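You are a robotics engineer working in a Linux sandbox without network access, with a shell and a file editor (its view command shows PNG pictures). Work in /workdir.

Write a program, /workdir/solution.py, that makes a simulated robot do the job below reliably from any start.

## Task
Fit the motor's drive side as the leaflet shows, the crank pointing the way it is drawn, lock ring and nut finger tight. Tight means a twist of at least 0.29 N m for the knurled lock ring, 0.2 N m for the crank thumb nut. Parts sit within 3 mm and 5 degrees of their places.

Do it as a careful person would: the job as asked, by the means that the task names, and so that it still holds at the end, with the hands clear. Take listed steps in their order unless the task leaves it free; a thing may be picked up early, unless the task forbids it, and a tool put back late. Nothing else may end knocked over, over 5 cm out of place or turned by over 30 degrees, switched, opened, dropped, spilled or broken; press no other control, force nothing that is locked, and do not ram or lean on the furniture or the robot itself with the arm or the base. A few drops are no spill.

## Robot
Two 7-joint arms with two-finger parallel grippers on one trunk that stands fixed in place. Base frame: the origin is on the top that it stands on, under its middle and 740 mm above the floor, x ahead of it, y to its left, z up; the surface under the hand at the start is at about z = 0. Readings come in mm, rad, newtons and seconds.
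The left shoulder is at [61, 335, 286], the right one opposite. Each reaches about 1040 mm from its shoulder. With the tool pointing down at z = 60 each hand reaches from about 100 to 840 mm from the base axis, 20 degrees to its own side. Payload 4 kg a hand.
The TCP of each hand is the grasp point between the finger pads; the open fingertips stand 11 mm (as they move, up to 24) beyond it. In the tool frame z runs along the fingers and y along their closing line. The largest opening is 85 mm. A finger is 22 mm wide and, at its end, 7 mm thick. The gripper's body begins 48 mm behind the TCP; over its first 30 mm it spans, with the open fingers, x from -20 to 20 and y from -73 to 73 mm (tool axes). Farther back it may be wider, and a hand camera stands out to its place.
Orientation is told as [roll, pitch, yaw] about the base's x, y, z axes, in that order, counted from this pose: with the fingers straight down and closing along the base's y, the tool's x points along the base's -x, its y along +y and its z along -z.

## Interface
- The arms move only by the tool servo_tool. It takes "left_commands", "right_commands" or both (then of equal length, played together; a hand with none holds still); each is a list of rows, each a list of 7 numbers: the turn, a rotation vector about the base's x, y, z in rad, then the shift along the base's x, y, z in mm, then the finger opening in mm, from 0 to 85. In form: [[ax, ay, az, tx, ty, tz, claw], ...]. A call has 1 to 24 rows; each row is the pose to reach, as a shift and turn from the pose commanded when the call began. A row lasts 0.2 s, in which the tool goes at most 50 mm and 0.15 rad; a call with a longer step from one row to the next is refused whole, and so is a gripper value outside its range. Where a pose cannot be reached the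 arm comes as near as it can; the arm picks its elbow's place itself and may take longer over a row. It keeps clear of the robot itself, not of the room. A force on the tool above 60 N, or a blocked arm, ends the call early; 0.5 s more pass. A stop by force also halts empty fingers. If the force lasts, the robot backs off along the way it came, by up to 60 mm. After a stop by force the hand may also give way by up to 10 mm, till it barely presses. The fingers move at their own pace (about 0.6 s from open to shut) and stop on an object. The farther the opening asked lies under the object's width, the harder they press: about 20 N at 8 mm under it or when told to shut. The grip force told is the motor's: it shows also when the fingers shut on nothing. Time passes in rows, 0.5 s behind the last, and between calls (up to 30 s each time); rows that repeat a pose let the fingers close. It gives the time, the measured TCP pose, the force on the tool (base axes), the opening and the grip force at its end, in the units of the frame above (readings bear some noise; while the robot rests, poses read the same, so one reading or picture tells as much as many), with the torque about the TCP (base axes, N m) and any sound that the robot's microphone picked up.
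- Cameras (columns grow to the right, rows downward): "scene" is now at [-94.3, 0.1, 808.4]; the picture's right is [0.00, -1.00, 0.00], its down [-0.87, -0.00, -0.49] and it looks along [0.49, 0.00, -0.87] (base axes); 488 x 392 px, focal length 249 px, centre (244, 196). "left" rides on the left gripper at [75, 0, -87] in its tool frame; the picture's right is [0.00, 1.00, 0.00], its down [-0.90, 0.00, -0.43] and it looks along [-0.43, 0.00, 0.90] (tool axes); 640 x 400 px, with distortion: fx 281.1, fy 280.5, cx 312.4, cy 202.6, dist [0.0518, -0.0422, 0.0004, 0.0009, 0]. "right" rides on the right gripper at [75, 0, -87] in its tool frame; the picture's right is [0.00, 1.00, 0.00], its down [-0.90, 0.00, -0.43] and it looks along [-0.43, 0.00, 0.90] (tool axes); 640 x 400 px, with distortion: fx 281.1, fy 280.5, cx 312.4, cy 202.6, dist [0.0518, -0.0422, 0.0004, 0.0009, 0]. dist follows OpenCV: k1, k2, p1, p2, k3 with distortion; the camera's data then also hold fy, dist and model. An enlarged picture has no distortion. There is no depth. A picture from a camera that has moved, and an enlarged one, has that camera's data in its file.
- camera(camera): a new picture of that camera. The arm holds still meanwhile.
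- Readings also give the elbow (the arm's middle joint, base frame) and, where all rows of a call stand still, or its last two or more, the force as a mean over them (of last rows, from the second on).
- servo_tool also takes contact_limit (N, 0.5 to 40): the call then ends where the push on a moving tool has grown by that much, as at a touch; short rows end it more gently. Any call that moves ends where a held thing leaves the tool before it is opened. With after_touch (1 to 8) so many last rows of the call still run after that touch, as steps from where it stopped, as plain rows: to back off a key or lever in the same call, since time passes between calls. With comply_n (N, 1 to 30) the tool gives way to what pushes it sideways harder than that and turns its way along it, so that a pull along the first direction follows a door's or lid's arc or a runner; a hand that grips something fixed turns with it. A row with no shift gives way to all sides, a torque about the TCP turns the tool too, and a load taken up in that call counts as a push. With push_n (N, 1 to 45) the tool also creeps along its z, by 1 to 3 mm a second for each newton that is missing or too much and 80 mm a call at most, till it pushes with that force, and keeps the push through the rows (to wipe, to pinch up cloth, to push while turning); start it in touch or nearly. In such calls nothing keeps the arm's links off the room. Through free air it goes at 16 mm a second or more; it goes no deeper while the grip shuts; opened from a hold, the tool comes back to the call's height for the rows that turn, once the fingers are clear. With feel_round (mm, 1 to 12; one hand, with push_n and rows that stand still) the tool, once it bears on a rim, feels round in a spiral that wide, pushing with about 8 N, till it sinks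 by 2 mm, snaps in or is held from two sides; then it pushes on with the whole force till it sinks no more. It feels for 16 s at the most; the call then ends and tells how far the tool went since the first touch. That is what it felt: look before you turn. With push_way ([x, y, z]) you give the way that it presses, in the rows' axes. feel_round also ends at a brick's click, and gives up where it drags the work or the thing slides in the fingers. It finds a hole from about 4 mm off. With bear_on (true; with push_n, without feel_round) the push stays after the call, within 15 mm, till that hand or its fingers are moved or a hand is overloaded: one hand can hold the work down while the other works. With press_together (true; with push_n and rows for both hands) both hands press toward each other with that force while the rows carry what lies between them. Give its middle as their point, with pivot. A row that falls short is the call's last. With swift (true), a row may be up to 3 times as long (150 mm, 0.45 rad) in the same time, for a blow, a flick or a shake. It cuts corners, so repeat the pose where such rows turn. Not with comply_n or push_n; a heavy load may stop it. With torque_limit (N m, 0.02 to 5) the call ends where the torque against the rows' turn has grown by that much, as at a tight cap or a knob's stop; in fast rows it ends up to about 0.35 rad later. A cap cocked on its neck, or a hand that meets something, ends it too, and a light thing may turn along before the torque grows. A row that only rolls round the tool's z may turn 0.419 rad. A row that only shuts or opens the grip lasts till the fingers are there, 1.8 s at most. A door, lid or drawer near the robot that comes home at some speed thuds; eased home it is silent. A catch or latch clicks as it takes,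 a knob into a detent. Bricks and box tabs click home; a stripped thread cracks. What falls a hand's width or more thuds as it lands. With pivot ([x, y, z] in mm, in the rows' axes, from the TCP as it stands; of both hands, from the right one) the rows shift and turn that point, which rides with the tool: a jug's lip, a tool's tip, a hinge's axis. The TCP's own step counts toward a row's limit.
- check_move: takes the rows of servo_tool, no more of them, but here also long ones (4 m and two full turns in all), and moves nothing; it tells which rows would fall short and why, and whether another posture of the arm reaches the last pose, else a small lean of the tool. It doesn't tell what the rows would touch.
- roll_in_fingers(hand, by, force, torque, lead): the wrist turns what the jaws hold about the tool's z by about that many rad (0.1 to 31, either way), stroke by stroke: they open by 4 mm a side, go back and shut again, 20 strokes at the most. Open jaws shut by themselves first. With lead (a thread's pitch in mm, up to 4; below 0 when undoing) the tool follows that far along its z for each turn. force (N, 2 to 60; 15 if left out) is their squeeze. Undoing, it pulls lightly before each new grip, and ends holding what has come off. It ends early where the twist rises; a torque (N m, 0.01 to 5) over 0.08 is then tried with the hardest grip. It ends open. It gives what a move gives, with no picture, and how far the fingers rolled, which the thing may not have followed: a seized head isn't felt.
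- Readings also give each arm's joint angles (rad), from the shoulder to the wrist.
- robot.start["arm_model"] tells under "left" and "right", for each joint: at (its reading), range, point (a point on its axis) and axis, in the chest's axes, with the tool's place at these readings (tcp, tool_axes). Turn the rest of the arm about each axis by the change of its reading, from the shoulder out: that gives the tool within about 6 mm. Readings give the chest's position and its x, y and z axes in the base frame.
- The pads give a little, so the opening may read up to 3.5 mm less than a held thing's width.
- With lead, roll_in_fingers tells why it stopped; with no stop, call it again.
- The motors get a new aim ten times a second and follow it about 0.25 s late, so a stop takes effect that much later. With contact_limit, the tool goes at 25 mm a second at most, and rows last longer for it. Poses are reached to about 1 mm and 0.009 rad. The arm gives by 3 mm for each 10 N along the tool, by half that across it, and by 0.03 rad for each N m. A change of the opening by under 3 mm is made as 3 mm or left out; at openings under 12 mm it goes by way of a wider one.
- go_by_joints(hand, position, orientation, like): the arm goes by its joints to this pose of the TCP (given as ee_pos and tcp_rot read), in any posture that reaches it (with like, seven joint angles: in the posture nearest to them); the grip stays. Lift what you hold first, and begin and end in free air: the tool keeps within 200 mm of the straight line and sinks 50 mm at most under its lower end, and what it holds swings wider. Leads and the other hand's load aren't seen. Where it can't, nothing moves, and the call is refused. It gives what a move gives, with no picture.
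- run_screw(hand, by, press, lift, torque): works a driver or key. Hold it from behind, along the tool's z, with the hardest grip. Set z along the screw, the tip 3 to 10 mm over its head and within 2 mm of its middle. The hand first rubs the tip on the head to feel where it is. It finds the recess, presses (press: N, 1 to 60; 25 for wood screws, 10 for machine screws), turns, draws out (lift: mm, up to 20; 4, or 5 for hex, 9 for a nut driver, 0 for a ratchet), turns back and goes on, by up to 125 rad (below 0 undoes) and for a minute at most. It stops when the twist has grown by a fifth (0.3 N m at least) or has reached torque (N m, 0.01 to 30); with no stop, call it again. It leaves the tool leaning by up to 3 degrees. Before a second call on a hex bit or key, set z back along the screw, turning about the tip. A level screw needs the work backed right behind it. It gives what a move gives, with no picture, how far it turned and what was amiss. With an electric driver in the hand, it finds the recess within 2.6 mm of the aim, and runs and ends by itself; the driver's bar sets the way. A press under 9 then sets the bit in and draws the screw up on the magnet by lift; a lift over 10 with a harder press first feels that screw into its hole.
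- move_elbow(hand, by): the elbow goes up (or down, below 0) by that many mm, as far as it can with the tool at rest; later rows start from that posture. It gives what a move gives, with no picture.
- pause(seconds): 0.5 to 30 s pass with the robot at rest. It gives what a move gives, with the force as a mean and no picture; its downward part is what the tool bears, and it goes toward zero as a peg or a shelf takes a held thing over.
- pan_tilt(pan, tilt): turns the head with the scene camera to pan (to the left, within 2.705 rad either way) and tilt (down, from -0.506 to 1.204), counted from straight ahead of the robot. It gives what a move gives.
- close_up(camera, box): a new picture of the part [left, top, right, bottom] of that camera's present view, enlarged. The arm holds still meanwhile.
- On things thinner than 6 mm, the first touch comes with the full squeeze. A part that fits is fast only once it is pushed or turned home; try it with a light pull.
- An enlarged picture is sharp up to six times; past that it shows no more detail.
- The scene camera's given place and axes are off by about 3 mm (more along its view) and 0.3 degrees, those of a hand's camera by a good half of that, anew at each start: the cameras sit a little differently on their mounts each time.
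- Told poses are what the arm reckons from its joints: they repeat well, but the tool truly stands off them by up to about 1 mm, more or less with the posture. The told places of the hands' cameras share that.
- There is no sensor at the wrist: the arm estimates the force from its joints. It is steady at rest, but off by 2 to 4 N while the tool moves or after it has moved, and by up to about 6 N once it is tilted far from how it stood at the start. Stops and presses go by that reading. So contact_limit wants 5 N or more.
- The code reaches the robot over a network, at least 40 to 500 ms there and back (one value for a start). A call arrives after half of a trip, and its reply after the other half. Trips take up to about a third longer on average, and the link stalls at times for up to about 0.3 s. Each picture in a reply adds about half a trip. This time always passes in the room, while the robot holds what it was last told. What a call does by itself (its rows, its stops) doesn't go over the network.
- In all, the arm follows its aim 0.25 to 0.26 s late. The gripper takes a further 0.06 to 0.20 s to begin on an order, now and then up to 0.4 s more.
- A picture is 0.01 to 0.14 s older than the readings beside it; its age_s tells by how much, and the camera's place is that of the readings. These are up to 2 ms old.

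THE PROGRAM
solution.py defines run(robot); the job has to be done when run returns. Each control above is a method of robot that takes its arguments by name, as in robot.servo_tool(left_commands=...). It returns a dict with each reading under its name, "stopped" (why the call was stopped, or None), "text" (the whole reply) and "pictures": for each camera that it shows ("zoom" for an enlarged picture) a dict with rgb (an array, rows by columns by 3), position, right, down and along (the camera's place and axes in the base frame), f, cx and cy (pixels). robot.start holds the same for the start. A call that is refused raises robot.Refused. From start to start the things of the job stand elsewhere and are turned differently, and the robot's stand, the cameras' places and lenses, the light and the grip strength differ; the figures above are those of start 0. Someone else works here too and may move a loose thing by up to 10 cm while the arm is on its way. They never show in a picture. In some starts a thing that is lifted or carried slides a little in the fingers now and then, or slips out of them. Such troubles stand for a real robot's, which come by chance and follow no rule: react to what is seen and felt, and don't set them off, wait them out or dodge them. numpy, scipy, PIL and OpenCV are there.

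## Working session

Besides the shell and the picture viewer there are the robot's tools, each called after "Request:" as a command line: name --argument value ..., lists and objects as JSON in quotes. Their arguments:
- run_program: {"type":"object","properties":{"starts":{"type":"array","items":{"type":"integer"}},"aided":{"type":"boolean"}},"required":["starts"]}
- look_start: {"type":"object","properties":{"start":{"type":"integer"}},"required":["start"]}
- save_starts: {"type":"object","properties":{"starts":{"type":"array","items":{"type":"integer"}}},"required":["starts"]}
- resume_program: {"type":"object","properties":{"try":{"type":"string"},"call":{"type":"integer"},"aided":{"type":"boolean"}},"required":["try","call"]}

Start 0 reads:
t: 0.0
left_ee_pos: [348.3, 142.0, 407.9]
left_tcp_rot: [-0.002, -0.002, 0.002]
left_ft_force: [0.0, 0.0, 0.0]
left_wrist_torque: [0.0, 0.0, 0.0]
left_opening: 85.2
left_grasp_force: 0.1
left_joint angles: [0.199, 0.087, -0.419, 1.452, 0.037, 1.606, 2.527]
left_elbow: [95.1, 328.8, 705.0]
right_ee_pos: [424.7, -176.2, 359.8]
right_tcp_rot: [0.0, 0.0, 0.0]
right_ft_force: [0.0, 0.0, 0.0]
right_wrist_torque: [0.0, 0.0, 0.0]
right_opening: 85.2
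right_grasp_force: 0.0
right_joint angles: [-0.271, 0.314, -0.927, 1.443, 0.25, 1.508, 2.492]
right_elbow: [179.0, -371.1, 687.1]
chest position: [0.0, 0.2, 285.9]
chest axes: [[1.0, 0.0004, 0.0], [-0.0004, 1.0, 0.0], [0.0, 0.0, 1.0]]
head pan, tilt: [0.002, 1.061]
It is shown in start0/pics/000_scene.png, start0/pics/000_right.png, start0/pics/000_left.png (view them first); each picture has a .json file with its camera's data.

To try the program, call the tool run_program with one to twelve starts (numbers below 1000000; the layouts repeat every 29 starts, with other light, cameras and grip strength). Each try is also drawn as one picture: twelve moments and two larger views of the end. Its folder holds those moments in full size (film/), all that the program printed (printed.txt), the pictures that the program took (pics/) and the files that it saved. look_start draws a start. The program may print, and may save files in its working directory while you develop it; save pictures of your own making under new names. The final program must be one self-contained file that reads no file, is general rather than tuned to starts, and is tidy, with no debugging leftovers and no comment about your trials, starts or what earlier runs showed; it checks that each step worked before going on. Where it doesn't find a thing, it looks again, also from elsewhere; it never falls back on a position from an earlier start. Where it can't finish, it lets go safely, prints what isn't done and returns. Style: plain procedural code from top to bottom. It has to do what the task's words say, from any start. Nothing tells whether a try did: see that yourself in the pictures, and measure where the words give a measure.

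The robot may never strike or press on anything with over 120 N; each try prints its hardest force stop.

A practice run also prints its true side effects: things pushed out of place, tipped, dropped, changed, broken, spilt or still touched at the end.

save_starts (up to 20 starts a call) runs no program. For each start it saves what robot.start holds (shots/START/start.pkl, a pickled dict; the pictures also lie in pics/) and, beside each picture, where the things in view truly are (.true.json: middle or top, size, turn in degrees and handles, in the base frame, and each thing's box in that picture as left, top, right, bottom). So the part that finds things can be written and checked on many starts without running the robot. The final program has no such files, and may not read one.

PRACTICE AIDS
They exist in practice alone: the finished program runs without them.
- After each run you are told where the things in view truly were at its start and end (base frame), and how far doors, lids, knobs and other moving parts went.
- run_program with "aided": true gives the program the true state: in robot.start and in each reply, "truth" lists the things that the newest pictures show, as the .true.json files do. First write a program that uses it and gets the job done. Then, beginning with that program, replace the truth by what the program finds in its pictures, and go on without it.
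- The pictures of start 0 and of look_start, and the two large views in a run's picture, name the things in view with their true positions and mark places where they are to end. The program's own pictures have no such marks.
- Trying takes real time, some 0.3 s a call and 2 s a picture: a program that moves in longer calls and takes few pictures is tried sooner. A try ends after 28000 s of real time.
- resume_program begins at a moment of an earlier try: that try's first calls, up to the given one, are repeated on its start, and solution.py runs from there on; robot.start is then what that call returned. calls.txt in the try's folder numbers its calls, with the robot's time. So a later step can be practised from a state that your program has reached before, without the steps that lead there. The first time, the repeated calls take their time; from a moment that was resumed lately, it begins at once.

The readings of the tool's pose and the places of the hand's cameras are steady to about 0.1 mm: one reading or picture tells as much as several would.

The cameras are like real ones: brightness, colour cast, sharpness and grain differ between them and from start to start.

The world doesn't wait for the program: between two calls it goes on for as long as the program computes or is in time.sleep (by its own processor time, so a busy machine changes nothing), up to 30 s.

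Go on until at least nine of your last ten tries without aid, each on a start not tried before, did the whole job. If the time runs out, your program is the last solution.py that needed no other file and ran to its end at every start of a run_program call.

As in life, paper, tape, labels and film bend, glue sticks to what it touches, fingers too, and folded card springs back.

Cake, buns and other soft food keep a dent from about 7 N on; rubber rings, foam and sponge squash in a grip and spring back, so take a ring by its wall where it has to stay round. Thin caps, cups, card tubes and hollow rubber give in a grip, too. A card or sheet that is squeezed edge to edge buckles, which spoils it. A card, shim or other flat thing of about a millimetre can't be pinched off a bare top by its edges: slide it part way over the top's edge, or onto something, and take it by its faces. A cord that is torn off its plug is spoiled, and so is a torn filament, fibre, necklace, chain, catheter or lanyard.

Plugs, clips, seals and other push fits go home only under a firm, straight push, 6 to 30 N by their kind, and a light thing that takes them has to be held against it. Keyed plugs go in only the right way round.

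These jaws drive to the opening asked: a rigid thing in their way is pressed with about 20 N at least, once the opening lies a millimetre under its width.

```bash
cd /workdir; ls -laR . | head -50; cat start0/pics/*.json; nproc; free -g; python3 -c "import cv2,scipy,numpy;print(cv2.__version__,scipy.__version__,numpy.__version__)"
```

```text
.:
total 16
drwxr-xr-x  4 agent agent 4096 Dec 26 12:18 .
drwxr-xr-x 22 root  root  4096 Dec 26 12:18 ..
drwxr-xr-x  2 agent agent 4096 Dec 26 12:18 pics
drwxr-xr-x  3 agent agent 4096 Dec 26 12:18 start0

./pics:
total 8
drwxr-xr-x 2 agent agent 4096 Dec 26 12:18 .
drwxr-xr-x 4 agent agent 4096 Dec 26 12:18 ..

./start0:
total 12
drwxr-xr-x 3 agent agent 4096 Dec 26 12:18 .
drwxr-xr-x 4 agent agent 4096 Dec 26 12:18 ..
drwxr-xr-x 2 agent agent 4096 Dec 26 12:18 pics

./start0/pics:
total 892
drwxr-xr-x 2 agent agent   4096 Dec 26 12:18 .
drwxr-xr-x 3 agent agent   4096 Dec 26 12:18 ..
-rw-r--r-- 1 agent agent    270 Jan  1  1970 000_left.json
-rw-r--r-- 1 agent agent 360717 Jan  1  1970 000_left.png
-rw-r--r-- 1 agent agent    272 Jan  1  1970 000_right.json
-rw-r--r-- 1 agent agent 281332 Jan  1  1970 000_right.png
-rw-r--r-- 1 agent agent    187 Jan  1  1970 000_scene.json
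-rw-r--r-- 1 agent agent 241897 Jan  1  1970 000_scene.png
{"position": [272.6, 142.8, 494.5], "right": [-0.001, 1.0, -0.0004], "down": [0.9013, 0.0011, 0.4333], "along": [0.4333, 0.0001, -0.9013], "f": 281.1, "cx": 312.4, "cy": 202.6, "fy": 280.5, "dist": [0.0518, -0.0422, 0.0004, 0.0009, 0], "model": "radial", "age_s": 0.016}{"position": [349.5, -176.6, 447.3], "right": [-0.0003, 1.0, 0.0012], "down": [0.9026, -0.0003, 0.4304], "along": [0.4304, 0.0011, -0.9026], "f": 281.1, "cx": 312.4, "cy": 202.6, "fy": 280.5, "dist": [0.0518, -0.0422, 0.0004, 0.0009, 0], "model": "radial", "age_s": 0.037}{"position": [-94.3, 0.1, 808.4], "right": [0.002, -1.0, 0.0], "down": [-0.8727, -0.0018, -0.4882], "along": [0.4882, 0.001, -0.8727], "f": 249.3, "cx": 244.0, "cy": 196.0, "age_s": 0.03}2
               total        used        free      shared  buff/cache   available
Mem:               3           0           3           0           0           3
Swap:              0           0           0
4.12.0 1.16.1 2.3.5
```

View /workdir/start0/pics/000_scene.png

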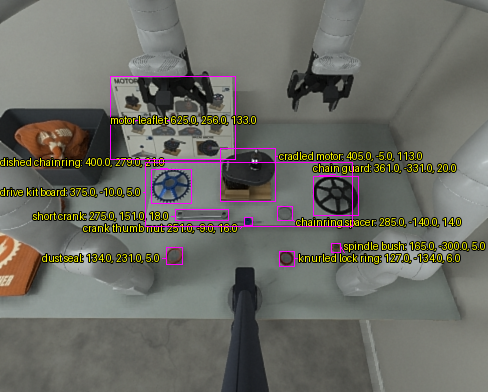

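View /workdir/start0/pics/000_right.png

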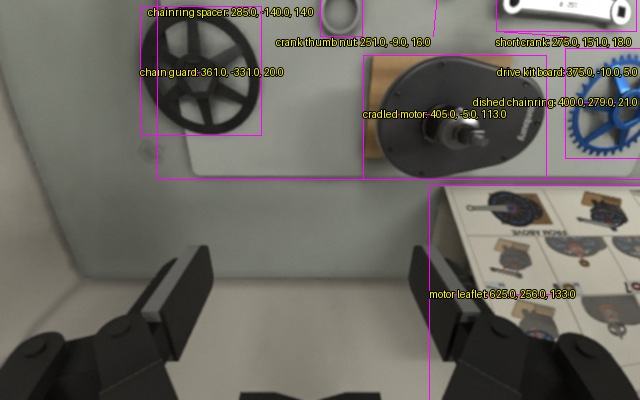

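View /workdir/start0/pics/000_left.png

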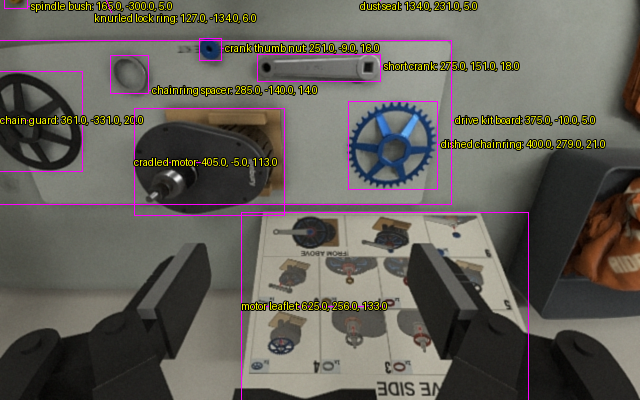

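Request:
save_starts --starts '[0,1,2,3,4,5,6,7,8,9,10,11,12,13,14,15,16,17,18,19]'

```text
shots/0: start.pkl, pics/000_scene.true.json, pics/000_right.true.json, pics/000_left.true.json
shots/1: start.pkl, pics/000_scene.true.json, pics/000_right.true.json, pics/000_left.true.json
shots/2: start.pkl, pics/000_scene.true.json, pics/000_right.true.json, pics/000_left.true.json
shots/3: start.pkl, pics/000_scene.true.json, pics/000_right.true.json, pics/000_left.true.json
shots/4: start.pkl, pics/000_scene.true.json, pics/000_right.true.json, pics/000_left.true.json
shots/5: start.pkl, pics/000_scene.true.json, pics/000_right.true.json, pics/000_left.true.json
shots/6: start.pkl, pics/000_scene.true.json, pics/000_right.true.json, pics/000_left.true.json
shots/7: start.pkl, pics/000_scene.true.json, pics/000_right.true.json, pics/000_left.true.json
shots/8: start.pkl, pics/000_scene.true.json, pics/000_right.true.json, pics/000_left.true.json
shots/9: start.pkl, pics/000_scene.true.json, pics/000_right.true.json, pics/000_left.true.json
shots/10: start.pkl, pics/000_scene.true.json, pics/000_right.true.json, pics/000_left.true.json
shots/11: start.pkl, pics/000_scene.true.json, pics/000_right.true.json, pics/000_left.true.json
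shots/12: start.pkl, pics/000_scene.true.json, pics/000_right.true.json, pics/000_left.true.json
shots/13: start.pkl, pics/000_scene.true.json, pics/000_right.true.json, pics/000_left.true.json
shots/14: start.pkl, pics/000_scene.true.json, pics/000_right.true.json, pics/000_left.true.json
shots/15: start.pkl, pics/000_scene.true.json, pics/000_right.true.json, pics/000_left.true.json
shots/16: start.pkl, pics/000_scene.true.json, pics/000_right.true.json, pics/000_left.true.json
shots/17: start.pkl, pics/000_scene.true.json, pics/000_right.true.json, pics/000_left.true.json
shots/18: start.pkl, pics/000_scene.true.json, pics/000_right.true.json, pics/000_left.true.json
shots/19: start.pkl, pics/000_scene.true.json, pics/000_right.true.json, pics/000_left.true.json
```

```bash
cd /workdir; ls; ls shots shots/0 shots/0/pics; cat shots/0/pics/*scene.true.json; python3 -c "
import pickle
d=pickle.load(open('shots/0/start.pkl','rb'))
for k,v in d.items():
    if k=='pictures':
        for c,p in v.items(): print(c,{a:(b if a!='rgb' else b.shape) for a,b in p.items()})
    else: print(k,v)
"
```

```text
pics
shots
start0
shots:
0
1
10
11
12
13
14
15
16
17
18
19
2
3
4
5
6
7
8
9

shots/0:
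pics
start.pkl

shots/0/pics:
000_left.json
000_left.png
000_left.true.json
000_right.json
000_right.png
000_right.true.json
000_scene.json
000_scene.png
000_scene.true.json
{"time_s": 0.0, "things": [{"name": "dust seal", "centre": [134.0, 231.0, 5.0], "size": [52.0, 52.0, 9.0], "yaw": -19.0, "tilt": 0, "foot_top_z": [0.0, 9.0], "box": [166, 247, 182, 264]}, {"name": "chainring spacer", "centre": [285.0, -140.0, 14.0], "size": [52.0, 52.0, 9.0], "yaw": -90.0, "tilt": 0, "foot_top_z": [9.0, 18.0], "box": [277, 206, 292, 220]}, {"name": "dished chainring", "centre": [400.0, 279.0, 21.0], "size": [148.0, 145.0, 23.0], "yaw": 87.0, "tilt": 0, "foot_top_z": [9.0, 32.0], "box": [151, 169, 191, 203]}, {"name": "chain guard", "centre": [361.0, -331.0, 20.0], "size": [164.0, 162.0, 22.0], "yaw": 120.0, "tilt": 0, "foot_top_z": [9.0, 31.0], "box": [313, 176, 358, 215]}, {"name": "spindle bush", "centre": [165.0, -300.0, 5.0], "size": [28.0, 28.0, 9.0], "yaw": 49.0, "tilt": 0, "foot_top_z": [0.0, 9.0], "box": [331, 243, 340, 252]}, {"name": "short crank", "centre": [275.0, 151.0, 18.0], "size": [183.0, 35.0, 18.0], "yaw": -90.0, "tilt": 0, "foot_top_z": [9.0, 27.0], "box": [175, 209, 228, 220]}, {"name": "knurled lock ring", "centre": [127.0, -134.0, 6.0], "size": [47.0, 47.0, 11.0], "yaw": -114.0, "tilt": 0, "foot_top_z": [0.0, 11.0], "box": [279, 251, 294, 266]}, {"name": "crank thumb nut", "centre": [251.0, -9.0, 16.0], "size": [27.0, 27.0, 14.0], "yaw": -114.0, "tilt": 0, "foot_top_z": [9.0, 23.0], "box": [244, 217, 252, 225]}, {"name": "cradled motor", "centre": [405.0, -5.0, 113.0], "size": [191.0, 140.0, 207.0], "yaw": -90.0, "tilt": 0, "foot_top_z": [9.0, 216.0], "box": [220, 148, 275, 201]}, {"name": "drive kit board", "centre": [375.0, -10.0, 5.0], "size": [720.0, 270.0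, 9.0], "yaw": -90.0, "tilt": 0, "foot_top_z": [0.0, 9.0], "box": [145, 162, 352, 226]}, {"name": "motor leaflet", "centre": [625.0, 256.0, 133.0], "size": [420.0, 193.0, 265.0], "yaw": -90.0, "tilt": 0, "foot_top_z": [0.0, 265.0], "box": [110, 76, 235, 159]}]}stopped None
text t: 0.0
left_ee_pos: [348.3, 142.0, 407.9]
left_tcp_rot: [-0.002, -0.002, 0.002]
left_ft_force: [0.0, 0.0, 0.0]
left_wrist_torque: [0.0, 0.0, 0.0]
left_opening: 85.2
left_grasp_force: 0.1
left_joint angles: [0.199, 0.087, -0.419, 1.452, 0.037, 1.606, 2.527]
left_elbow: [95.1, 328.8, 705.0]
right_ee_pos: [424.7, -176.2, 359.8]
right_tcp_rot: [0.0, 0.0, 0.0]
right_ft_force: [0.0, 0.0, 0.0]
right_wrist_torque: [0.0, 0.0, 0.0]
right_opening: 85.2
right_grasp_force: 0.0
right_joint angles: [-0.271, 0.314, -0.927, 1.443, 0.25, 1.508, 2.492]
right_elbow: [179.0, -371.1, 687.1]
chest position: [0.0, 0.2, 285.9]
chest axes: [[1.0, 0.0004, 0.0], [-0.0004, 1.0, 0.0], [0.0, 0.0, 1.0]]
head pan, tilt: [0.002, 1.061]
t 0.0
left_ee_pos [348.3, 142.0, 407.9]
left_tcp_rot [-0.002, -0.002, 0.002]
left_ft_force [0.0, 0.0, 0.0]
left_wrist_torque [0.0, 0.0, 0.0]
left_opening 85.2
left_grasp_force 0.1
left_joint angles [0.199, 0.087, -0.419, 1.452, 0.037, 1.606, 2.527]
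left_elbow [95.1, 328.8, 705.0]
right_ee_pos [424.7, -176.2, 359.8]
right_tcp_rot [0.0, 0.0, 0.0]
right_ft_force [0.0, 0.0, 0.0]
right_wrist_torque [0.0, 0.0, 0.0]
right_opening 85.2
right_grasp_force 0.0
right_joint angles [-0.271, 0.314, -0.927, 1.443, 0.25, 1.508, 2.492]
right_elbow [179.0, -371.1, 687.1]
chest position [0.0, 0.2, 285.9]
chest axes [[1.0, 0.0004, 0.0], [-0.0004, 1.0, 0.0], [0.0, 0.0, 1.0]]
head pan, tilt [0.002, 1.061]
scene {'position': array([-9.430e+01,  1.000e-01,  8.084e+02]), 'right': array([ 0.002, -1.   ,  0.   ]), 'down': array([-0.8727, -0.0018, -0.4882]), 'along': array([ 0.4882,  0.001 , -0.8727]), 'f': 249.3, 'cx': 244.0, 'cy': 196.0, 'age_s': 0.03, 'rgb': (392, 488, 3)}
right {'position': array([ 349.5, -176.6,  447.3]), 'right': array([-3.0e-04,  1.0e+00,  1.2e-03]), 'down': array([ 9.026e-01, -3.000e-04,  4.304e-01]), 'along': array([ 0.4304,  0.0011, -0.9026]), 'f': 281.1, 'cx': 312.4, 'cy': 202.6, 'fy': 280.5, 'dist': array([ 0.0518, -0.0422,  0.0004,  0.0009,  0.    ]), 'model': 'radial', 'age_s': 0.037, 'rgb': (400, 640, 3)}
left {'position': array([272.6, 142.8, 494.5]), 'right': array([-1.e-03,  1.e+00, -4.e-04]), 'down': array([0.9013, 0.0011, 0.4333]), 'along': array([ 4.333e-01,  1.000e-04, -9.013e-01]), 'f': 281.1, 'cx': 312.4, 'cy': 202.6, 'fy': 280.5, 'dist': array([ 0.0518, -0.0422,  0.0004,  0.0009,  0.    ]), 'model': 'radial', 'age_s': 0.016, 'rgb': (400, 640, 3)}
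arm_model {'left': {'at': [0.19809, 0.08796, -0.41888, 1.45246, 0.03613, 1.60623, 2.52654], 'range': [[-3.05433, 3.05433], [-2.19911, 2.19911], [-3.05433, 3.05433], [0.03491, 2.53073], [-3.05433, 3.05433], [-2.04204, 2.04204], [-3.05433, 3.05433]], 'point': [[60.0, 330.0, -128.3], [61.1, 335.3, 0.0], [80.4, 337.9, 209.6], [94.9, 329.0, 419.4], [261.4, 203.8, 427.5], [347.8, 142.6, 431.6], [348.1, 142.3, 264.1]], 'axis': [[0.0, 0.0, -1.0], [0.1969, 0.9804, 0.0], [0.0861, -0.0173, 0.9961], [0.5771, 0.8159, -0.0357], [0.8166, -0.576, 0.038], [0.5764, 0.8172, 0.0003], [0.0024, -0.0013, -1.0]], 'slides': [False, False, False, False, False, False, False], 'tcp': [348.4, 142.1, 122.1], 'tool_axes': [[-1.0, -0.0008, -0.0024], [-0.0008, 1.0, -0.0013], [0.0024, -0.0013, -1.0]]}, 'right': {'at': [-0.27018, 0.31503, -0.92712, 1.44286, 0.25045, 1.50814, 2.49268], 'range': [[-3.05433, 3.05433], [-2.19911, 2.19911], [-3.05433, 3.05433], [0.03491, 2.53073], [-3.05433, 3.05433], [-2.04204, 2.04204], [-3.05433, 3.05433]], 'point': [[60.0, -330.0, -128.3], [58.6, -335.2, 0.0], [119.7, -358.7, 200.1], [178.8, -371.1, 401.7], [340.9, -240.5, 390.1], [425.1, -176.5, 383.4], [424.8, -176.3, 216.0]], 'axis': [[0.0, 0.0, 1.0], [0.2669, 0.9637, 0.0], [-0.2985, 0.0827, -0.9508], [-0.5728, 0.7813, 0.2478], [-0.7952, -0.603, 0.0631], [-0.6042, 0.7968, 0.0005], [0.0006, -0.0002, 1.0]], 'slides': [False, False, False, False, False, False, False], 'tcp': [424.8, -176.3, 73.9], 'tool_axes': [[-1.0, 0.0001, 0.0006], [0.0001, 1.0, 0.0002], [-0.0006, 0.0002, -1.0]]}}
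```

Request:
save_starts --starts '[20,21,22,23,24,25,26,27,28]'

```text
shots/20: start.pkl, pics/000_scene.true.json, pics/000_right.true.json, pics/000_left.true.json
shots/21: start.pkl, pics/000_scene.true.json, pics/000_right.true.json, pics/000_left.true.json
shots/22: start.pkl, pics/000_scene.true.json, pics/000_right.true.json, pics/000_left.true.json
shots/23: start.pkl, pics/000_scene.true.json, pics/000_right.true.json, pics/000_left.true.json
shots/24: start.pkl, pics/000_scene.true.json, pics/000_right.true.json, pics/000_left.true.json
shots/25: start.pkl, pics/000_scene.true.json, pics/000_right.true.json, pics/000_left.true.json
shots/26: start.pkl, pics/000_scene.true.json, pics/000_right.true.json, pics/000_left.true.json
shots/27: start.pkl, pics/000_scene.true.json, pics/000_right.true.json, pics/000_left.true.json
shots/28: start.pkl, pics/000_scene.true.json, pics/000_right.true.json, pics/000_left.true.json
```

```bash
cd /workdir; cat > tab.py <<'E'
import json,pickle,numpy as np
from PIL import Image
for s in range(29):
    d=pickle.load(open(f'shots/{s}/start.pkl','rb'))
    t=json.load(open(f'shots/{s}/pics/000_scene.true.json'))['things']
    print('---',s,d['left_ee_pos'],d['right_ee_pos'],d['chest position'],d['chest axes'][0],d['head pan, tilt'],d['pictures']['scene']['position'])
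    for o in t: print('   ',o['name'],o['centre'],o['size'],o['yaw'],o['tilt'],o['foot_top_z'],{k:v for k,v in o.items() if k not in('name','centre','size','yaw','tilt','foot_top_z','box')} or '')
ims=[pickle.load(open(f'shots/{s}/start.pkl','rb'))['pictures']['scene']['rgb'] for s in range(29)]
for k in range(3):
    g=ims[k*12:k*12+12]; g+= [np.zeros_like(ims[0])]*(12-len(g))
    Image.fromarray(np.vstack([np.hstack(g[i*4:i*4+4]) for i in range(3)])).save(f'pics/sheet{k}.png')
E
python3 tab.py | head -130
```

```text
--- 0 [348.3, 142.0, 407.9] [424.7, -176.2, 359.8] [0.0, 0.2, 285.9] [1.0, 0.0004, 0.0] [0.002, 1.061] [-9.430e+01  1.000e-01  8.084e+02]
    dust seal [134.0, 231.0, 5.0] [52.0, 52.0, 9.0] -19.0 0 [0.0, 9.0] 
    chainring spacer [285.0, -140.0, 14.0] [52.0, 52.0, 9.0] -90.0 0 [9.0, 18.0] 
    dished chainring [400.0, 279.0, 21.0] [148.0, 145.0, 23.0] 87.0 0 [9.0, 32.0] 
    chain guard [361.0, -331.0, 20.0] [164.0, 162.0, 22.0] 120.0 0 [9.0, 31.0] 
    spindle bush [165.0, -300.0, 5.0] [28.0, 28.0, 9.0] 49.0 0 [0.0, 9.0] 
    short crank [275.0, 151.0, 18.0] [183.0, 35.0, 18.0] -90.0 0 [9.0, 27.0] 
    knurled lock ring [127.0, -134.0, 6.0] [47.0, 47.0, 11.0] -114.0 0 [0.0, 11.0] 
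    crank thumb nut [251.0, -9.0, 16.0] [27.0, 27.0, 14.0] -114.0 0 [9.0, 23.0] 
    cradled motor [405.0, -5.0, 113.0] [191.0, 140.0, 207.0] -90.0 0 [9.0, 216.0] 
    drive kit board [375.0, -10.0, 5.0] [720.0, 270.0, 9.0] -90.0 0 [0.0, 9.0] 
    motor leaflet [625.0, 256.0, 133.0] [420.0, 193.0, 265.0] -90.0 0 [0.0, 265.0] 
--- 1 [356.8, 118.7, 363.3] [406.4, -214.9, 355.7] [-0.2, -0.1, 285.8] [1.0, 0.0004, 0.0] [-0.003, 1.126] [-9.870e+01 -2.000e-01  8.044e+02]
    dust seal [147.0, 234.0, 5.0] [52.0, 52.0, 9.0] 171.0 0 [0.0, 9.0] 
    chainring spacer [308.0, -171.0, 14.0] [52.0, 52.0, 9.0] 10.0 0 [9.0, 18.0] 
    dished chainring [415.0, 225.0, 21.0] [148.0, 145.0, 23.0] -78.0 0 [9.0, 32.0] 
    chain guard [501.0, -284.0, 20.0] [164.0, 162.0, 22.0] 1.0 0 [9.0, 31.0] 
    spindle bush [161.0, -335.0, 5.0] [28.0, 28.0, 9.0] -2.0 0 [0.0, 9.0] 
    short crank [283.0, 176.0, 18.0] [183.0, 35.0, 18.0] -99.0 0 [9.0, 27.0] 
    knurled lock ring [173.0, -131.0, 6.0] [47.0, 47.0, 11.0] -63.0 0 [0.0, 11.0] 
    crank thumb nut [234.0, 25.0, 12.0] [27.0, 27.0, 14.0] -158.0 50 [-5.0, 30.0] 
    cradled motor [405.0, -5.0, 113.0] [191.0, 140.0, 207.0] -90.0 0 [9.0, 216.0] 
    drive kit board [375.0, -10.0, 5.0] [720.0, 270.0, 9.0] -90.0 0 [0.0, 9.0] 
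    motor leaflet [625.0, 260.0, 133.0] [420.0, 193.0, 265.0] -90.0 0 [0.0, 265.0] 
--- 2 [343.5, 153.8, 398.9] [422.8, -181.3, 347.4] [-0.2, 0.1, 285.9] [1.0, 0.0004, 0.0] [-0.206, 1.143] [-101.2  -12.3  803.3]
    dust seal [183.0, 223.0, 5.0] [52.0, 52.0, 9.0] -58.0 0 [0.0, 9.0] 
    chainring spacer [286.0, -86.0, 14.0] [52.0, 52.0, 9.0] 113.0 0 [9.0, 18.0] 
    dished chainring [415.0, 225.0, 21.0] [148.0, 145.0, 23.0] -78.0 0 [9.0, 32.0] 
    chain guard [415.0, -245.0, 20.0] [164.0, 162.0, 22.0] -107.0 0 [9.0, 31.0] 
    spindle bush [246.0, -292.0, 14.0] [28.0, 28.0, 9.0] 16.0 0 [9.0, 18.0] 
    short crank [212.0, 51.0, 9.0] [183.0, 35.0, 18.0] -90.0 0 [0.0, 18.0] 
    knurled lock ring [179.0, -220.0, 6.0] [47.0, 47.0, 11.0] -82.0 0 [0.0, 11.0] 
    crank thumb nut [204.0, -133.0, 7.0] [27.0, 27.0, 14.0] 105.0 0 [0.0, 14.0] 
    cradled motor [405.0, -5.0, 113.0] [191.0, 140.0, 207.0] -90.0 0 [9.0, 216.0] 
    drive kit board [375.0, -10.0, 5.0] [720.0, 270.0, 9.0] -90.0 0 [0.0, 9.0] 
    motor leaflet [630.0, 259.0, 133.0] [420.0, 193.0, 265.0] -90.0 0 [0.0, 265.0] 
--- 3 [405.6, 573.9, 334.8] [374.7, 34.8, 316.7] [0.1, 0.0, 285.8] [1.0, 0.0, 0.0] [0.264, 1.11] [-99.8  16.2 805.3]
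    dust seal [207.0, 568.0, 5.0] [52.0, 52.0, 9.0] -169.0 0 [0.0, 9.0] 
    chainring spacer [286.0, 146.0, 14.0] [52.0, 52.0, 9.0] 134.0 0 [9.0, 18.0] 
    dished chainring [415.0, 425.0, 21.0] [148.0, 145.0, 23.0] -78.0 0 [9.0, 32.0] 
    chain guard [430.0, -119.0, 20.0] [164.0, 162.0, 22.0] 145.0 0 [9.0, 31.0] 
    short crank [275.0, 351.0, 18.0] [183.0, 35.0, 18.0] -90.0 0 [9.0, 27.0] 
    knurled lock ring [152.0, 110.0, 6.0] [47.0, 47.0, 11.0] 27.0 0 [0.0, 11.0] 
    crank thumb nut [220.0, 326.0, 7.0] [27.0, 27.0, 14.0] -13.0 0 [0.0, 14.0] 
    cradled motor [405.0, 194.0, 113.0] [191.0, 140.0, 207.0] -90.0 0 [9.0, 216.0] 
    drive kit board [375.0, 190.0, 5.0] [720.0, 270.0, 9.0] -90.0 0 [0.0, 9.0] 
    motor leaflet [632.0, 445.0, 133.0] [420.0, 193.0, 265.0] -91.0 0 [0.0, 265.0] 
--- 4 [416.0, 194.0, 334.8] [419.8, -187.4, 324.8] [0.0, 0.1, 285.8] [1.0, 0.0, 0.0] [0.154, 1.063] [-95.1  10.1 808.4]
    dust seal [158.0, 290.0, 5.0] [52.0, 52.0, 9.0] -106.0 0 [0.0, 9.0] 
    chainring spacer [164.0, -164.0, 5.0] [52.0, 52.0, 9.0] -112.0 0 [0.0, 9.0] 
    dished chainring [415.0, 307.0, 21.0] [148.0, 145.0, 23.0] -106.0 0 [9.0, 32.0] 
    chain guard [460.0, -327.0, 20.0] [164.0, 162.0, 22.0] -97.0 1 [8.0, 32.0] 
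    spindle bush [278.0, -378.0, 10.0] [28.0, 28.0, 9.0] -69.0 26 [-2.0, 22.0] 
    short crank [199.0, 181.0, 15.0] [183.0, 35.0, 18.0] 179.0 4 [0.0, 31.0] 
    knurled lock ring [289.0, -161.0, 15.0] [47.0, 47.0, 11.0] 140.0 0 [9.0, 20.0] 
    crank thumb nut [161.0, -73.0, 7.0] [27.0, 27.0, 14.0] 78.0 0 [0.0, 14.0] 
    cradled motor [405.0, -6.0, 113.0] [191.0, 140.0, 207.0] -90.0 0 [9.0, 216.0] 
    motor leaflet [633.0, 250.0, 133.0] [420.0, 193.0, 265.0] -90.0 0 [0.0, 265.0] 
    drive kit board [375.0, -10.0, 5.0] [720.0, 270.0, 9.0] -90.0 0 [0.0, 9.0] 
--- 5 [387.7, 247.5, 316.8] [359.0, -112.3, 417.3] [-0.2, -0.1, 285.8] [1.0, 0.0, 0.0] [0.11, 1.08] [-96.    7.1 807.2]
    dust seal [285.0, 290.0, 14.0] [52.0, 52.0, 9.0] -90.0 0 [9.0, 18.0] 
    chainring spacer [295.0, 16.0, 14.0] [52.0, 52.0, 9.0] 94.0 0 [9.0, 18.0] 
    dished chainring [415.0, 225.0, 21.0] [148.0, 145.0, 23.0] -78.0 0 [9.0, 32.0] 
    chain guard [438.0, -277.0, 20.0] [164.0, 162.0, 22.0] -71.0 0 [9.0, 31.0] 
    spindle bush [233.0, -308.0, 10.0] [28.0, 28.0, 9.0] -58.0 28 [-3.0, 24.0] 
    short crank [275.0, 151.0, 18.0] [183.0, 35.0, 18.0] -90.0 0 [9.0, 27.0] 
    knurled lock ring [95.0, -91.0, 6.0] [47.0, 47.0, 11.0] 104.0 0 [0.0, 11.0] 
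    crank thumb nut [231.0, 8.0, 11.0] [27.0, 27.0, 14.0] 79.0 39 [-5.0, 27.0] 
    motor leaflet [625.0, 260.0, 133.0] [420.0, 193.0, 265.0] -90.0 0 [0.0, 265.0] 
    cradled motor [405.0, -6.0, 113.0] [191.0, 140.0, 207.0] -90.0 0 [9.0, 216.0] 
    drive kit board [375.0, -10.0, 5.0] [720.0, 270.0, 9.0] -90.0 0 [0.0, 9.0] 
--- 6 [437.1, 142.0, 319.9] [359.4, -110.8, 410.8] [0.1, 0.1, 285.8] [1.0, 0.0, 0.0] [-0.017, 1.023] [-91.8  -1.2 811. ]
    dust seal [247.0, 340.0, 11.0] [52.0, 52.0, 9.0] -48.0 15 [-1.0, 23.0] 
    chainring spacer [230.0, -126.0, 11.0] [52.0, 52.0, 9.0] -177.0 15 [0.0, 22.0] 
    dished chainring [415.0, 225.0, 21.0] [148.0, 145.0, 23.0] -78.0 0 [9.0, 32.0] 
    chain guard [492.0, -249.0, 20.0] [164.0, 162.0, 22.0] -70.0 0 [9.0, 31.0] 
    spindle bush [279.0, -375.0, 11.0] [28.0, 28.0, 9.0] 24.0 31 [-2.0, 25.0] 
    short crank [275.0, 151.0, 18.0] [183.0, 35.0, 18.0] -90.0 0 [9.0, 27.0] 
    knurled lock ring [300.0, -190.0, 15.0] [47.0, 47.0, 11.0] 100.0 0 [9.0, 20.0] 
    crank thumb nut [234.0, 29.0, 12.0] [27.0, 27.0, 14.0] -71.0 50 [-6.0, 31.0] 
    cradled motor [405.0, -6.0, 113.0] [191.0, 140.0, 207.0] -90.0 0 [9.0, 216.0] 
    motor leaflet [627.0, 262.0, 133.0] [420.0, 193.0, 265.0] -89.0 0 [0.0, 265.0] 
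    drive kit board [375.0, -10.0, 5.0] [720.0, 270.0, 9.0] -90.0 0 [0.0, 9.0] 
--- 7 [352.6, 131.7, 383.8] [362.8, -99.3, 405.4] [0.1, -0.0, 285.7] [1.0, 0.0, 0.0] [-0.072, 1.042] [-93.2  -4.7 809.7]
    dust seal [296.0, 385.0, 5.0] [52.0, 52.0, 9.0] -172.0 0 [0.0, 9.0] 
    chainring spacer [276.0, 50.0, 14.0] [52.0, 52.0, 9.0] 134.0 0 [9.0, 18.0] 
    dished chainring [407.0, 240.0, 21.0] [148.0, 145.0, 23.0] -3.0 0 [9.0, 32.0] 
    chain guard [429.0, -314.0, 20.0] [164.0, 162.0, 22.0] 68.0 0 [9.0, 31.0] 
    spindle bush [158.0, -325.0, 5.0] [28.0, 28.0, 9.0] 146.0 0 [0.0, 9.0] 
    short crank [211.0, 176.0, 16.0] [183.0, 35.0, 18.0] -170.0 4 [0.0, 32.0] 
    knurled lock ring [202.0, -227.0, 6.0] [47.0, 47.0, 11.0] 160.0 0 [0.0, 11.0] 
    crank thumb nut [135.0, -64.0, 7.0] [27.0, 27.0, 14.0] 36.0 0 [0.0, 14.0] 
    cradled motor [405.0, -6.0, 113.0] [191.0, 140.0, 207.0] -90.0 0 [9.0, 216.0] 
    drive kit board [375.0, -10.0, 5.0] [720.0, 270.0, 9.0] -90.0 0 [0.0, 9.0] 
    motor leaflet [623.0, 242.0, 133.0] [420.0, 193.0, 265.0] -90.0 0 [0.0, 265.0] 
--- 8 [325.3, 189.4, 415.8] [356.6, -120.1, 400.6] [0.1, -0.1, 285.8] [1.0, 0.0, 0.0] [-0.021, 1.108] [-97.5  -1.3 805.4]
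    dust seal [266.0, 359.0, 11.0] [52.0, 52.0, 9.0] 97.0 15 [-1.0, 23.0] 
    chainring spacer [102.0, -60.0, 5.0] [52.0, 52.0, 9.0] -61.0 0 [0.0, 9.0] 
    dished chainring [415.0, 225.0, 21.0] [148.0, 145.0, 23.0] -78.0 0 [9.0, 32.0] 
    chain guard [498.0, -284.0, 20.0] [164.0, 162.0, 22.0] -178.0 0 [9.0, 31.0] 
    spindle bush [142.0, -290.0, 5.0] [28.0, 28.0, 9.0] -17.0 0 [0.0, 9.0] 
    short crank [275.0, 151.0, 18.0] [183.0, 35.0, 18.0] -90.0 0 [9.0, 27.0] 
    knurled lock ring [223.0, -60.0, 11.0] [47.0, 47.0, 11.0] 120.0 13 [-2.0, 23.0] 
    crank thumb nut [221.0, 102.0, 7.0] [27.0, 27.0, 14.0] 115.0 0 [0.0, 14.0] 
    cradled motor [405.0, -6.0, 113.0] [191.0, 140.0, 207.0] -90.0 0 [9.0, 216.0] 
    drive kit board [375.0, -10.0, 5.0] [720.0, 270.0, 9.0] -90.0 0 [0.0, 9.0] 
--- 9 [435.5, 452.0, 399.0] [374.9, -38.9, 321.8] [0.0, -0.1, 285.6] [1.0, 0.0, 0.0] [0.171, 1.133] [-100.1   10.3  803.9]
    dust seal [177.0, 342.0, 14.0] [52.0, 52.0, 9.0] 2.0 0 [9.0, 18.0] 
    chainring spacer [118.0, -22.0, 9.0] [52.0, 52.0, 9.0] 113.0 11 [-2.0, 20.0] 
    dished chainring [315.0, 325.0, 21.0] [148.0, 145.0, 23.0] -78.0 0 [9.0, 32.0] 
    chain guard [343.0, -177.0, 20.0] [164.0, 162.0, 22.0] 79.0 0 [9.0, 31.0] 
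    spindle bush [185.0, -172.0, 14.0] [28.0, 28.0, 9.0] -74.0 0 [9.0, 18.0] 
    short crank [175.0, 127.0, 18.0] [183.0, 35.0, 18.0] -94.0 0 [9.0, 27.0] 
    knurled lock ring [188.0, -109.0, 15.0] [47.0, 47.0, 11.0] 76.0 0 [9.0, 20.0] 
    crank thumb nut [94.0, -114.0, 7.0] [27.0, 27.0, 14.0] -158.0 0 [0.0, 14.0] 
    cradled motor [305.0, 94.0, 113.0] [191.0, 140.0, 207.0] -90.0 0 [9.0, 216.0] 
    motor leaflet [528.0, 354.0, 133.0] [420.0, 193.0, 265.0] -89.0 0 [0.0, 265.0] 
    drive kit board [275.0, 90.0, 5.0] [720.0, 270.0, 9.0] -90.0 0 [0.0, 9.0] 
--- 10 [405.0, 218.7, 340.8] [414.4, -198.8, 325.9] [-0.0, 0.0, 285.7] [1.0, 0.0, 0.0] [-0.096, 1.1] [-97.2  -6.  805.9]
    dust seal [237.0, 327.0, 13.0] [52.0, 52.0, 9.0] 6.0 19 [-1.0, 26.0] 
    chainring spacer [271.0, -119.0, 14.0] [52.0, 52.0, 9.0] 87.0 0 [9.0, 18.0] 
    dished chainring [400.0, 270.0, 21.0] [148.0, 145.0, 23.0] 180.0 0 [9.0, 32.0] 
    chain guard [415.0, -245.0, 20.0] [164.0, 162.0, 22.0] -107.0 0 [9.0, 31.0] 
    short crank [211.0, 137.0, 16.0] [183.0, 35.0, 18.0] -176.0 4 [0.0, 32.0] 
    knurled lock ring [252.0, -210.0, 15.0] [47.0, 47.0, 11.0] 161.0 0 [9.0, 20.0] 
    crank thumb nut [241.0, 31.0, 16.0] [27.0, 27.0, 14.0] 133.0 0 [9.0, 23.0] 
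    cradled motor [405.0, -6.0, 113.0] [191.0, 140.0, 207.0] -90.0 0 [9.0, 216.0] 
    motor leaflet [625.0, 260.0, 133.0] [420.0, 193.0, 265.0] -90.0 0 [0.0, 265.0] 
    drive kit board [375.0, -10.0, 5.0] [720.0, 270.0, 9.0] -90.0 0 [0.0, 9.0] 
--- 11 [358.7, 112.9, 408.0] [323.9, -193.0, 401.4] [0.1, 0.0, 285.8] [1.0, 0.0004, 0.0] [-0.244, 1.152] [-102.3  -14.3  802.8]Traceback (most recent call last):
  File "/workdir/tab.py", line 7, in <module>
    for o in t: print('   ',o['name'],o['centre'],o['size'],o['yaw'],o['tilt'],o['foot_top_z'],{k:v for k,v in o.items() if k not in('name','centre','size','yaw','tilt','foot_top_z','box')} or '')
                                                  ~^^^^^^^^
KeyError: 'size'
```

```bash
cd /workdir; cat > tab.py <<'E'
import json,pickle,numpy as np
from PIL import Image
for s in range(11,29):
    d=pickle.load(open(f'shots/{s}/start.pkl','rb'))
    t={}
    for c in ('scene','left','right'):
        for o in json.load(open(f'shots/{s}/pics/000_{c}.true.json'))['things']: t.setdefault(o['name'],o)
    print('---',s,d['left_ee_pos'],d['right_ee_pos'],d['head pan, tilt'])
    print('  '+'; '.join(f"{o['name'].split()[-1]} {[int(x) for x in o.get('centre',[])]} y{o.get('yaw')} t{o.get('tilt')}" if 'size' in o else str(o) for n,o in sorted(t.items())))
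ims=[pickle.load(open(f'shots/{s}/start.pkl','rb'))['pictures']['scene']['rgb'] for s in range(29)]
for k in range(3):
    g=ims[k*12:k*12+12]; g+= [np.zeros_like(ims[0])]*(12-len(g))
    Image.fromarray(np.vstack([np.hstack(g[i*4:i*4+4]) for i in range(3)])).save(f'pics/sheet{k}.png')
E
python3 tab.py
```

```text
--- 11 [358.7, 112.9, 408.0] [323.9, -193.0, 401.4] [-0.244, 1.152]
  guard [431, -359, 20] y27.0 t0; spacer [224, -81, 14] y-104.0 t0; motor [355, -55, 113] y-90.0 t0; nut [97, -158, 7] y-161.0 t0; chainring [365, 175, 21] y-78.0 t0; board [325, -60, 5] y-90.0 t0; seal [258, 314, 10] y139.0 t13; ring [172, -271, 11] y-95.0 t13; leaflet [579, 145, 133] y-90.0 t0; crank [117, 145, 14] y165.0 t3; bush [216, -349, 14] y-32.0 t0
--- 12 [389.1, 244.4, 347.0] [456.1, -57.5, 383.0] [0.183, 1.136]
  guard [394, -199, 20] y-107.0 t0; spacer [164, 22, 5] y7.0 t0; motor [355, 44, 113] y-90.0 t0; nut [91, -58, 7] y10.0 t0; chainring [365, 275, 21] y-78.0 t0; board [325, 40, 5] y-90.0 t0; seal [229, 382, 14] y-81.0 t0; ring [233, -56, 15] y-67.0 t0; leaflet [575, 310, 133] y-90.0 t0; crank [162, 172, 9] y-88.0 t0
--- 13 [423.9, 179.1, 345.4] [420.8, -187.2, 348.5] [-0.103, 1.155]
  guard [432, -257, 20] y-90.0 t0; spacer [251, -140, 14] y-113.0 t0; motor [405, -5, 113] y-90.0 t0; nut [233, -47, 12] y-135.0 t45; chainring [431, 303, 21] y90.0 t0; board [375, -10, 5] y-90.0 t0; seal [229, 338, 10] y92.0 t13; ring [232, -223, 12] y-91.0 t17; leaflet [625, 260, 133] y-90.0 t0; crank [226, 177, 17] y-146.0 t6; bush [237, -338, 12] y-88.0 t37
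--- 14 [433.8, 151.3, 359.0] [429.4, -163.9, 343.4] [-0.098, 1.201]
  guard [419, -293, 20] y-166.0 t0; spacer [132, -81, 5] y32.0 t0; motor [405, -5, 113] y-90.0 t0; nut [297, 58, 16] y-159.0 t0; chainring [423, 274, 21] y-95.0 t0; board [375, -10, 5] y-90.0 t0; seal [276, 310, 14] y-100.0 t0; ring [280, -225, 15] y90.0 t0; leaflet [625, 260, 133] y-90.0 t0; crank [142, 182, 9] y111.0 t0; bush [246, -355, 14] y-14.0 t0
--- 15 [434.5, 452.3, 396.9] [375.7, 18.0, 287.7] [0.129, 1.1]
  guard [407, -209, 20] y75.0 t0; spacer [238, -94, 13] y-85.0 t20; motor [405, 95, 113] y-90.0 t0; nut [174, -65, 7] y31.0 t0; chainring [415, 325, 21] y-78.0 t0; board [375, 90, 5] y-90.0 t0; seal [266, 441, 14] y-126.0 t0; ring [183, 43, 6] y120.0 t0; leaflet [627, 364, 133] y-91.0 t0; crank [248, 243, 18] y117.0 t0; bush [151, -261, 5] y66.0 t0
--- 16 [540.0, 62.2, 358.0] [363.8, -282.5, 348.1] [-0.243, 1.199]
  guard [476, -425, 19] y-28.0 t6; spacer [148, -169, 5] y-172.0 t0; motor [405, -105, 113] y-90.0 t0; nut [224, -53, 7] y21.0 t0; chainring [415, 125, 21] y-78.0 t0; board [375, -110, 5] y-90.0 t0; seal [149, 266, 5] y-56.0 t0; ring [249, -319, 15] y-152.0 t0; leaflet [624, 170, 133] y-90.0 t0; crank [292, -10, 18] y89.0 t0; bush [266, -446, 14] y39.0 t0
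--- 17 [364.7, 91.2, 366.1] [463.6, -284.3, 343.7] [-0.03, 1.164]
  guard [412, -364, 20] y17.0 t0; spacer [199, -94, 14] y-38.0 t0; motor [355, -55, 113] y-90.0 t0; nut [149, 135, 7] y168.0 t0; chainring [365, 175, 21] y-78.0 t0; board [325, -60, 5] y-90.0 t0; seal [100, 202, 5] y-89.0 t0; ring [178, -262, 11] y90.0 t15; leaflet [576, 203, 133] y-90.0 t0; crank [225, 101, 18] y-90.0 t0; bush [271, -308, 14] y108.0 t0
--- 18 [541.0, 54.2, 355.3] [316.9, -202.5, 400.3] [-0.291, 1.033]
  guard [419, -369, 20] y-82.0 t0; spacer [176, -187, 5] y17.0 t0; motor [405, -56, 113] y-90.0 t0; nut [280, -136, 16] y-61.0 t0; chainring [415, 175, 21] y-78.0 t0; board [375, -60, 5] y-90.0 t0; seal [242, 191, 14] y63.0 t0; ring [230, -285, 12] y-120.0 t16; leaflet [631, 204, 133] y-91.0 t0; crank [237, 38, 18] y66.0 t10; bush [242, -371, 14] y167.0 t0
--- 19 [415.2, 197.0, 334.0] [426.1, -173.0, 335.8] [-0.082, 1.1]
  guard [463, -328, 20] y-15.0 t6; spacer [167, -170, 5] y140.0 t0; motor [405, -6, 113] y-90.0 t0; nut [300, -71, 16] y-103.0 t0; chainring [412, 254, 21] y-178.0 t0; board [375, -10, 5] y-90.0 t0; seal [184, 268, 5] y158.0 t0; ring [165, -64, 6] y-75.0 t0; leaflet [625, 260, 133] y-90.0 t0; crank [223, 158, 17] y10.0 t5; bush [331, -354, 14] y64.0 t0
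--- 20 [484.6, 453.9, 322.5] [376.2, -4.3, 287.9] [0.192, 1.082]
  guard [449, -260, 20] y-112.0 t0; spacer [260, -99, 14] y-82.0 t0; motor [405, 45, 113] y-90.0 t0; nut [250, 61, 16] y-166.0 t0; chainring [414, 340, 21] y-99.0 t0; board [375, 40, 5] y-90.0 t0; seal [238, 404, 10] y15.0 t12; ring [176, -130, 6] y-105.0 t0; leaflet [625, 310, 133] y-90.0 t0; {'name': 'orange shop t-shirt', 'centre': [563.0, 801.0, 46.0], 'corners': [[430.0, 839.0, 7.0], [509.0, 705.0, 6.0], [670.0, 722.0, 19.0], [654.0, 911.0, 9.0]], 'top_z': 147.0, 'own_corners': [[677.0, 795.0, 7.0], [545.0, 777.0, 6.0], [662.0, 902.0, 11.0], [633.0, 732.0, 6.0]], 'lies_open': 0.13, 'neck': [430.0, 828.0, 8.0], 'box': [93, 114, 107, 146]}; crank [279, 193, 18] y-176.0 t0; bush [212, -201, 5] y49.0 t0
--- 21 [340.4, 159.4, 392.2] [343.5, -151.0, 396.5] [-0.201, 1.105]
  guard [406, -361, 20] y88.0 t0; spacer [230, 50, 11] y-173.0 t15; motor [405, -6, 113] y-90.0 t0; nut [281, -185, 16] y-149.0 t0; chainring [415, 225, 21] y-78.0 t0; board [375, -10, 5] y-90.0 t0; seal [185, 289, 5] y159.0 t0; ring [179, -105, 6] y44.0 t0; leaflet [635, 225, 133] y-90.0 t0; crank [151, 173, 9] y-151.0 t0; bush [232, -416, 5] y104.0 t0
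--- 22 [452.3, 371.4, 377.1] [372.9, -49.5, 350.9] [0.168, 1.133]
  guard [442, -225, 20] y-4.0 t0; spacer [120, -89, 5] y-73.0 t0; motor [355, 44, 113] y-90.0 t0; nut [196, 66, 16] y-160.0 t0; chainring [365, 275, 21] y-78.0 t0; board [325, 40, 5] y-90.0 t0; seal [205, 363, 14] y-30.0 t0; ring [232, -105, 15] y-44.0 t0; leaflet [575, 310, 133] y-90.0 t0; crank [225, 201, 18] y-90.0 t0; bush [210, -295, 14] y87.0 t0
--- 23 [413.5, 201.3, 327.2] [366.3, -83.9, 377.5] [0.051, 1.079]
  guard [458, -298, 20] y138.0 t0; spacer [285, -140, 14] y-90.0 t0; motor [405, -6, 113] y-90.0 t0; nut [213, 58, 7] y26.0 t0; chainring [415, 225, 21] y-78.0 t0; board [375, -10, 5] y-90.0 t0; seal [226, 348, 10] y-9.0 t11; ring [163, -109, 6] y-85.0 t0; leaflet [625, 260, 133] y-90.0 t0; crank [275, 151, 18] y-90.0 t0; bush [294, -245, 14] y-48.0 t0
--- 24 [407.3, 213.0, 360.1] [415.0, -197.7, 389.7] [-0.209, 1.201]
  guard [449, -271, 20] y-30.0 t0; spacer [267, -100, 14] y12.0 t0; motor [405, -5, 113] y-90.0 t0; nut [153, -138, 7] y-98.0 t0; chainring [415, 225, 21] y-78.0 t0; board [375, -10, 5] y-90.0 t0; seal [226, 346, 10] y-39.0 t11; ring [284, -202, 15] y-97.0 t0; leaflet [625, 260, 133] y-90.0 t0; crank [149, 188, 9] y108.0 t0; bush [226, -357, 5] y86.0 t0
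--- 25 [414.6, 199.0, 323.5] [449.0, -96.7, 309.1] [0.005, 1.101]
  guard [429, -269, 20] y-77.0 t0; spacer [284, -120, 14] y-111.0 t0; motor [405, -6, 113] y-90.0 t0; nut [295, 0, 16] y-158.0 t0; chainring [433, 233, 21] y-7.0 t0; board [375, -10, 5] y-90.0 t0; seal [304, 299, 14] y156.0 t0; ring [147, -126, 6] y-137.0 t0; leaflet [625, 260, 133] y-90.0 t0; crank [194, 191, 15] y-163.0 t4; bush [228, -243, 9] y35.0 t21
--- 26 [361.8, 103.6, 347.3] [361.4, -283.8, 350.7] [-0.22, 1.011]
  guard [456, -361, 20] y-137.0 t0; spacer [97, -163, 5] y32.0 t0; motor [405, -106, 113] y-90.0 t0; nut [228, -164, 9] y-59.0 t14; chainring [415, 125, 21] y-78.0 t0; board [375, -110, 5] y-90.0 t0; seal [314, 272, 9] y27.0 t11; ring [271, -252, 15] y-89.0 t0; leaflet [625, 160, 133] y-90.0 t0; crank [263, 34, 18] y-102.0 t0; bush [169, -351, 5] y-54.0 t0
--- 27 [415.6, 196.6, 341.0] [358.8, -114.2, 360.6] [-0.133, 1.131]
  guard [387, -319, 20] y-130.0 t0; spacer [78, -122, 5] y109.0 t0; motor [355, -56, 113] y-90.0 t0; nut [175, -22, 7] y4.0 t0; chainring [365, 175, 21] y-78.0 t0; board [325, -60, 5] y-90.0 t0; seal [197, 316, 10] y-98.0 t12; ring [224, -113, 15] y-95.0 t0; leaflet [577, 231, 133] y-89.0 t0; crank [225, 101, 18] y-90.0 t0; bush [213, -312, 14] y-45.0 t0
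--- 28 [454.0, 298.9, 321.7] [372.0, -56.1, 361.3] [-0.033, 1.072]
  guard [412, -285, 19] y-71.0 t6; spacer [198, -73, 14] y11.0 t0; motor [355, 45, 113] y-90.0 t0; nut [180, -157, 11] y-133.0 t34; chainring [365, 275, 21] y-78.0 t0; board [325, 40, 5] y-90.0 t0; seal [233, 385, 14] y105.0 t0; ring [251, -148, 15] y108.0 t0; leaflet [577, 322, 133] y-91.0 t0; crank [225, 201, 18] y-90.0 t0; bush [270, -239, 14] y5.0 t0
```

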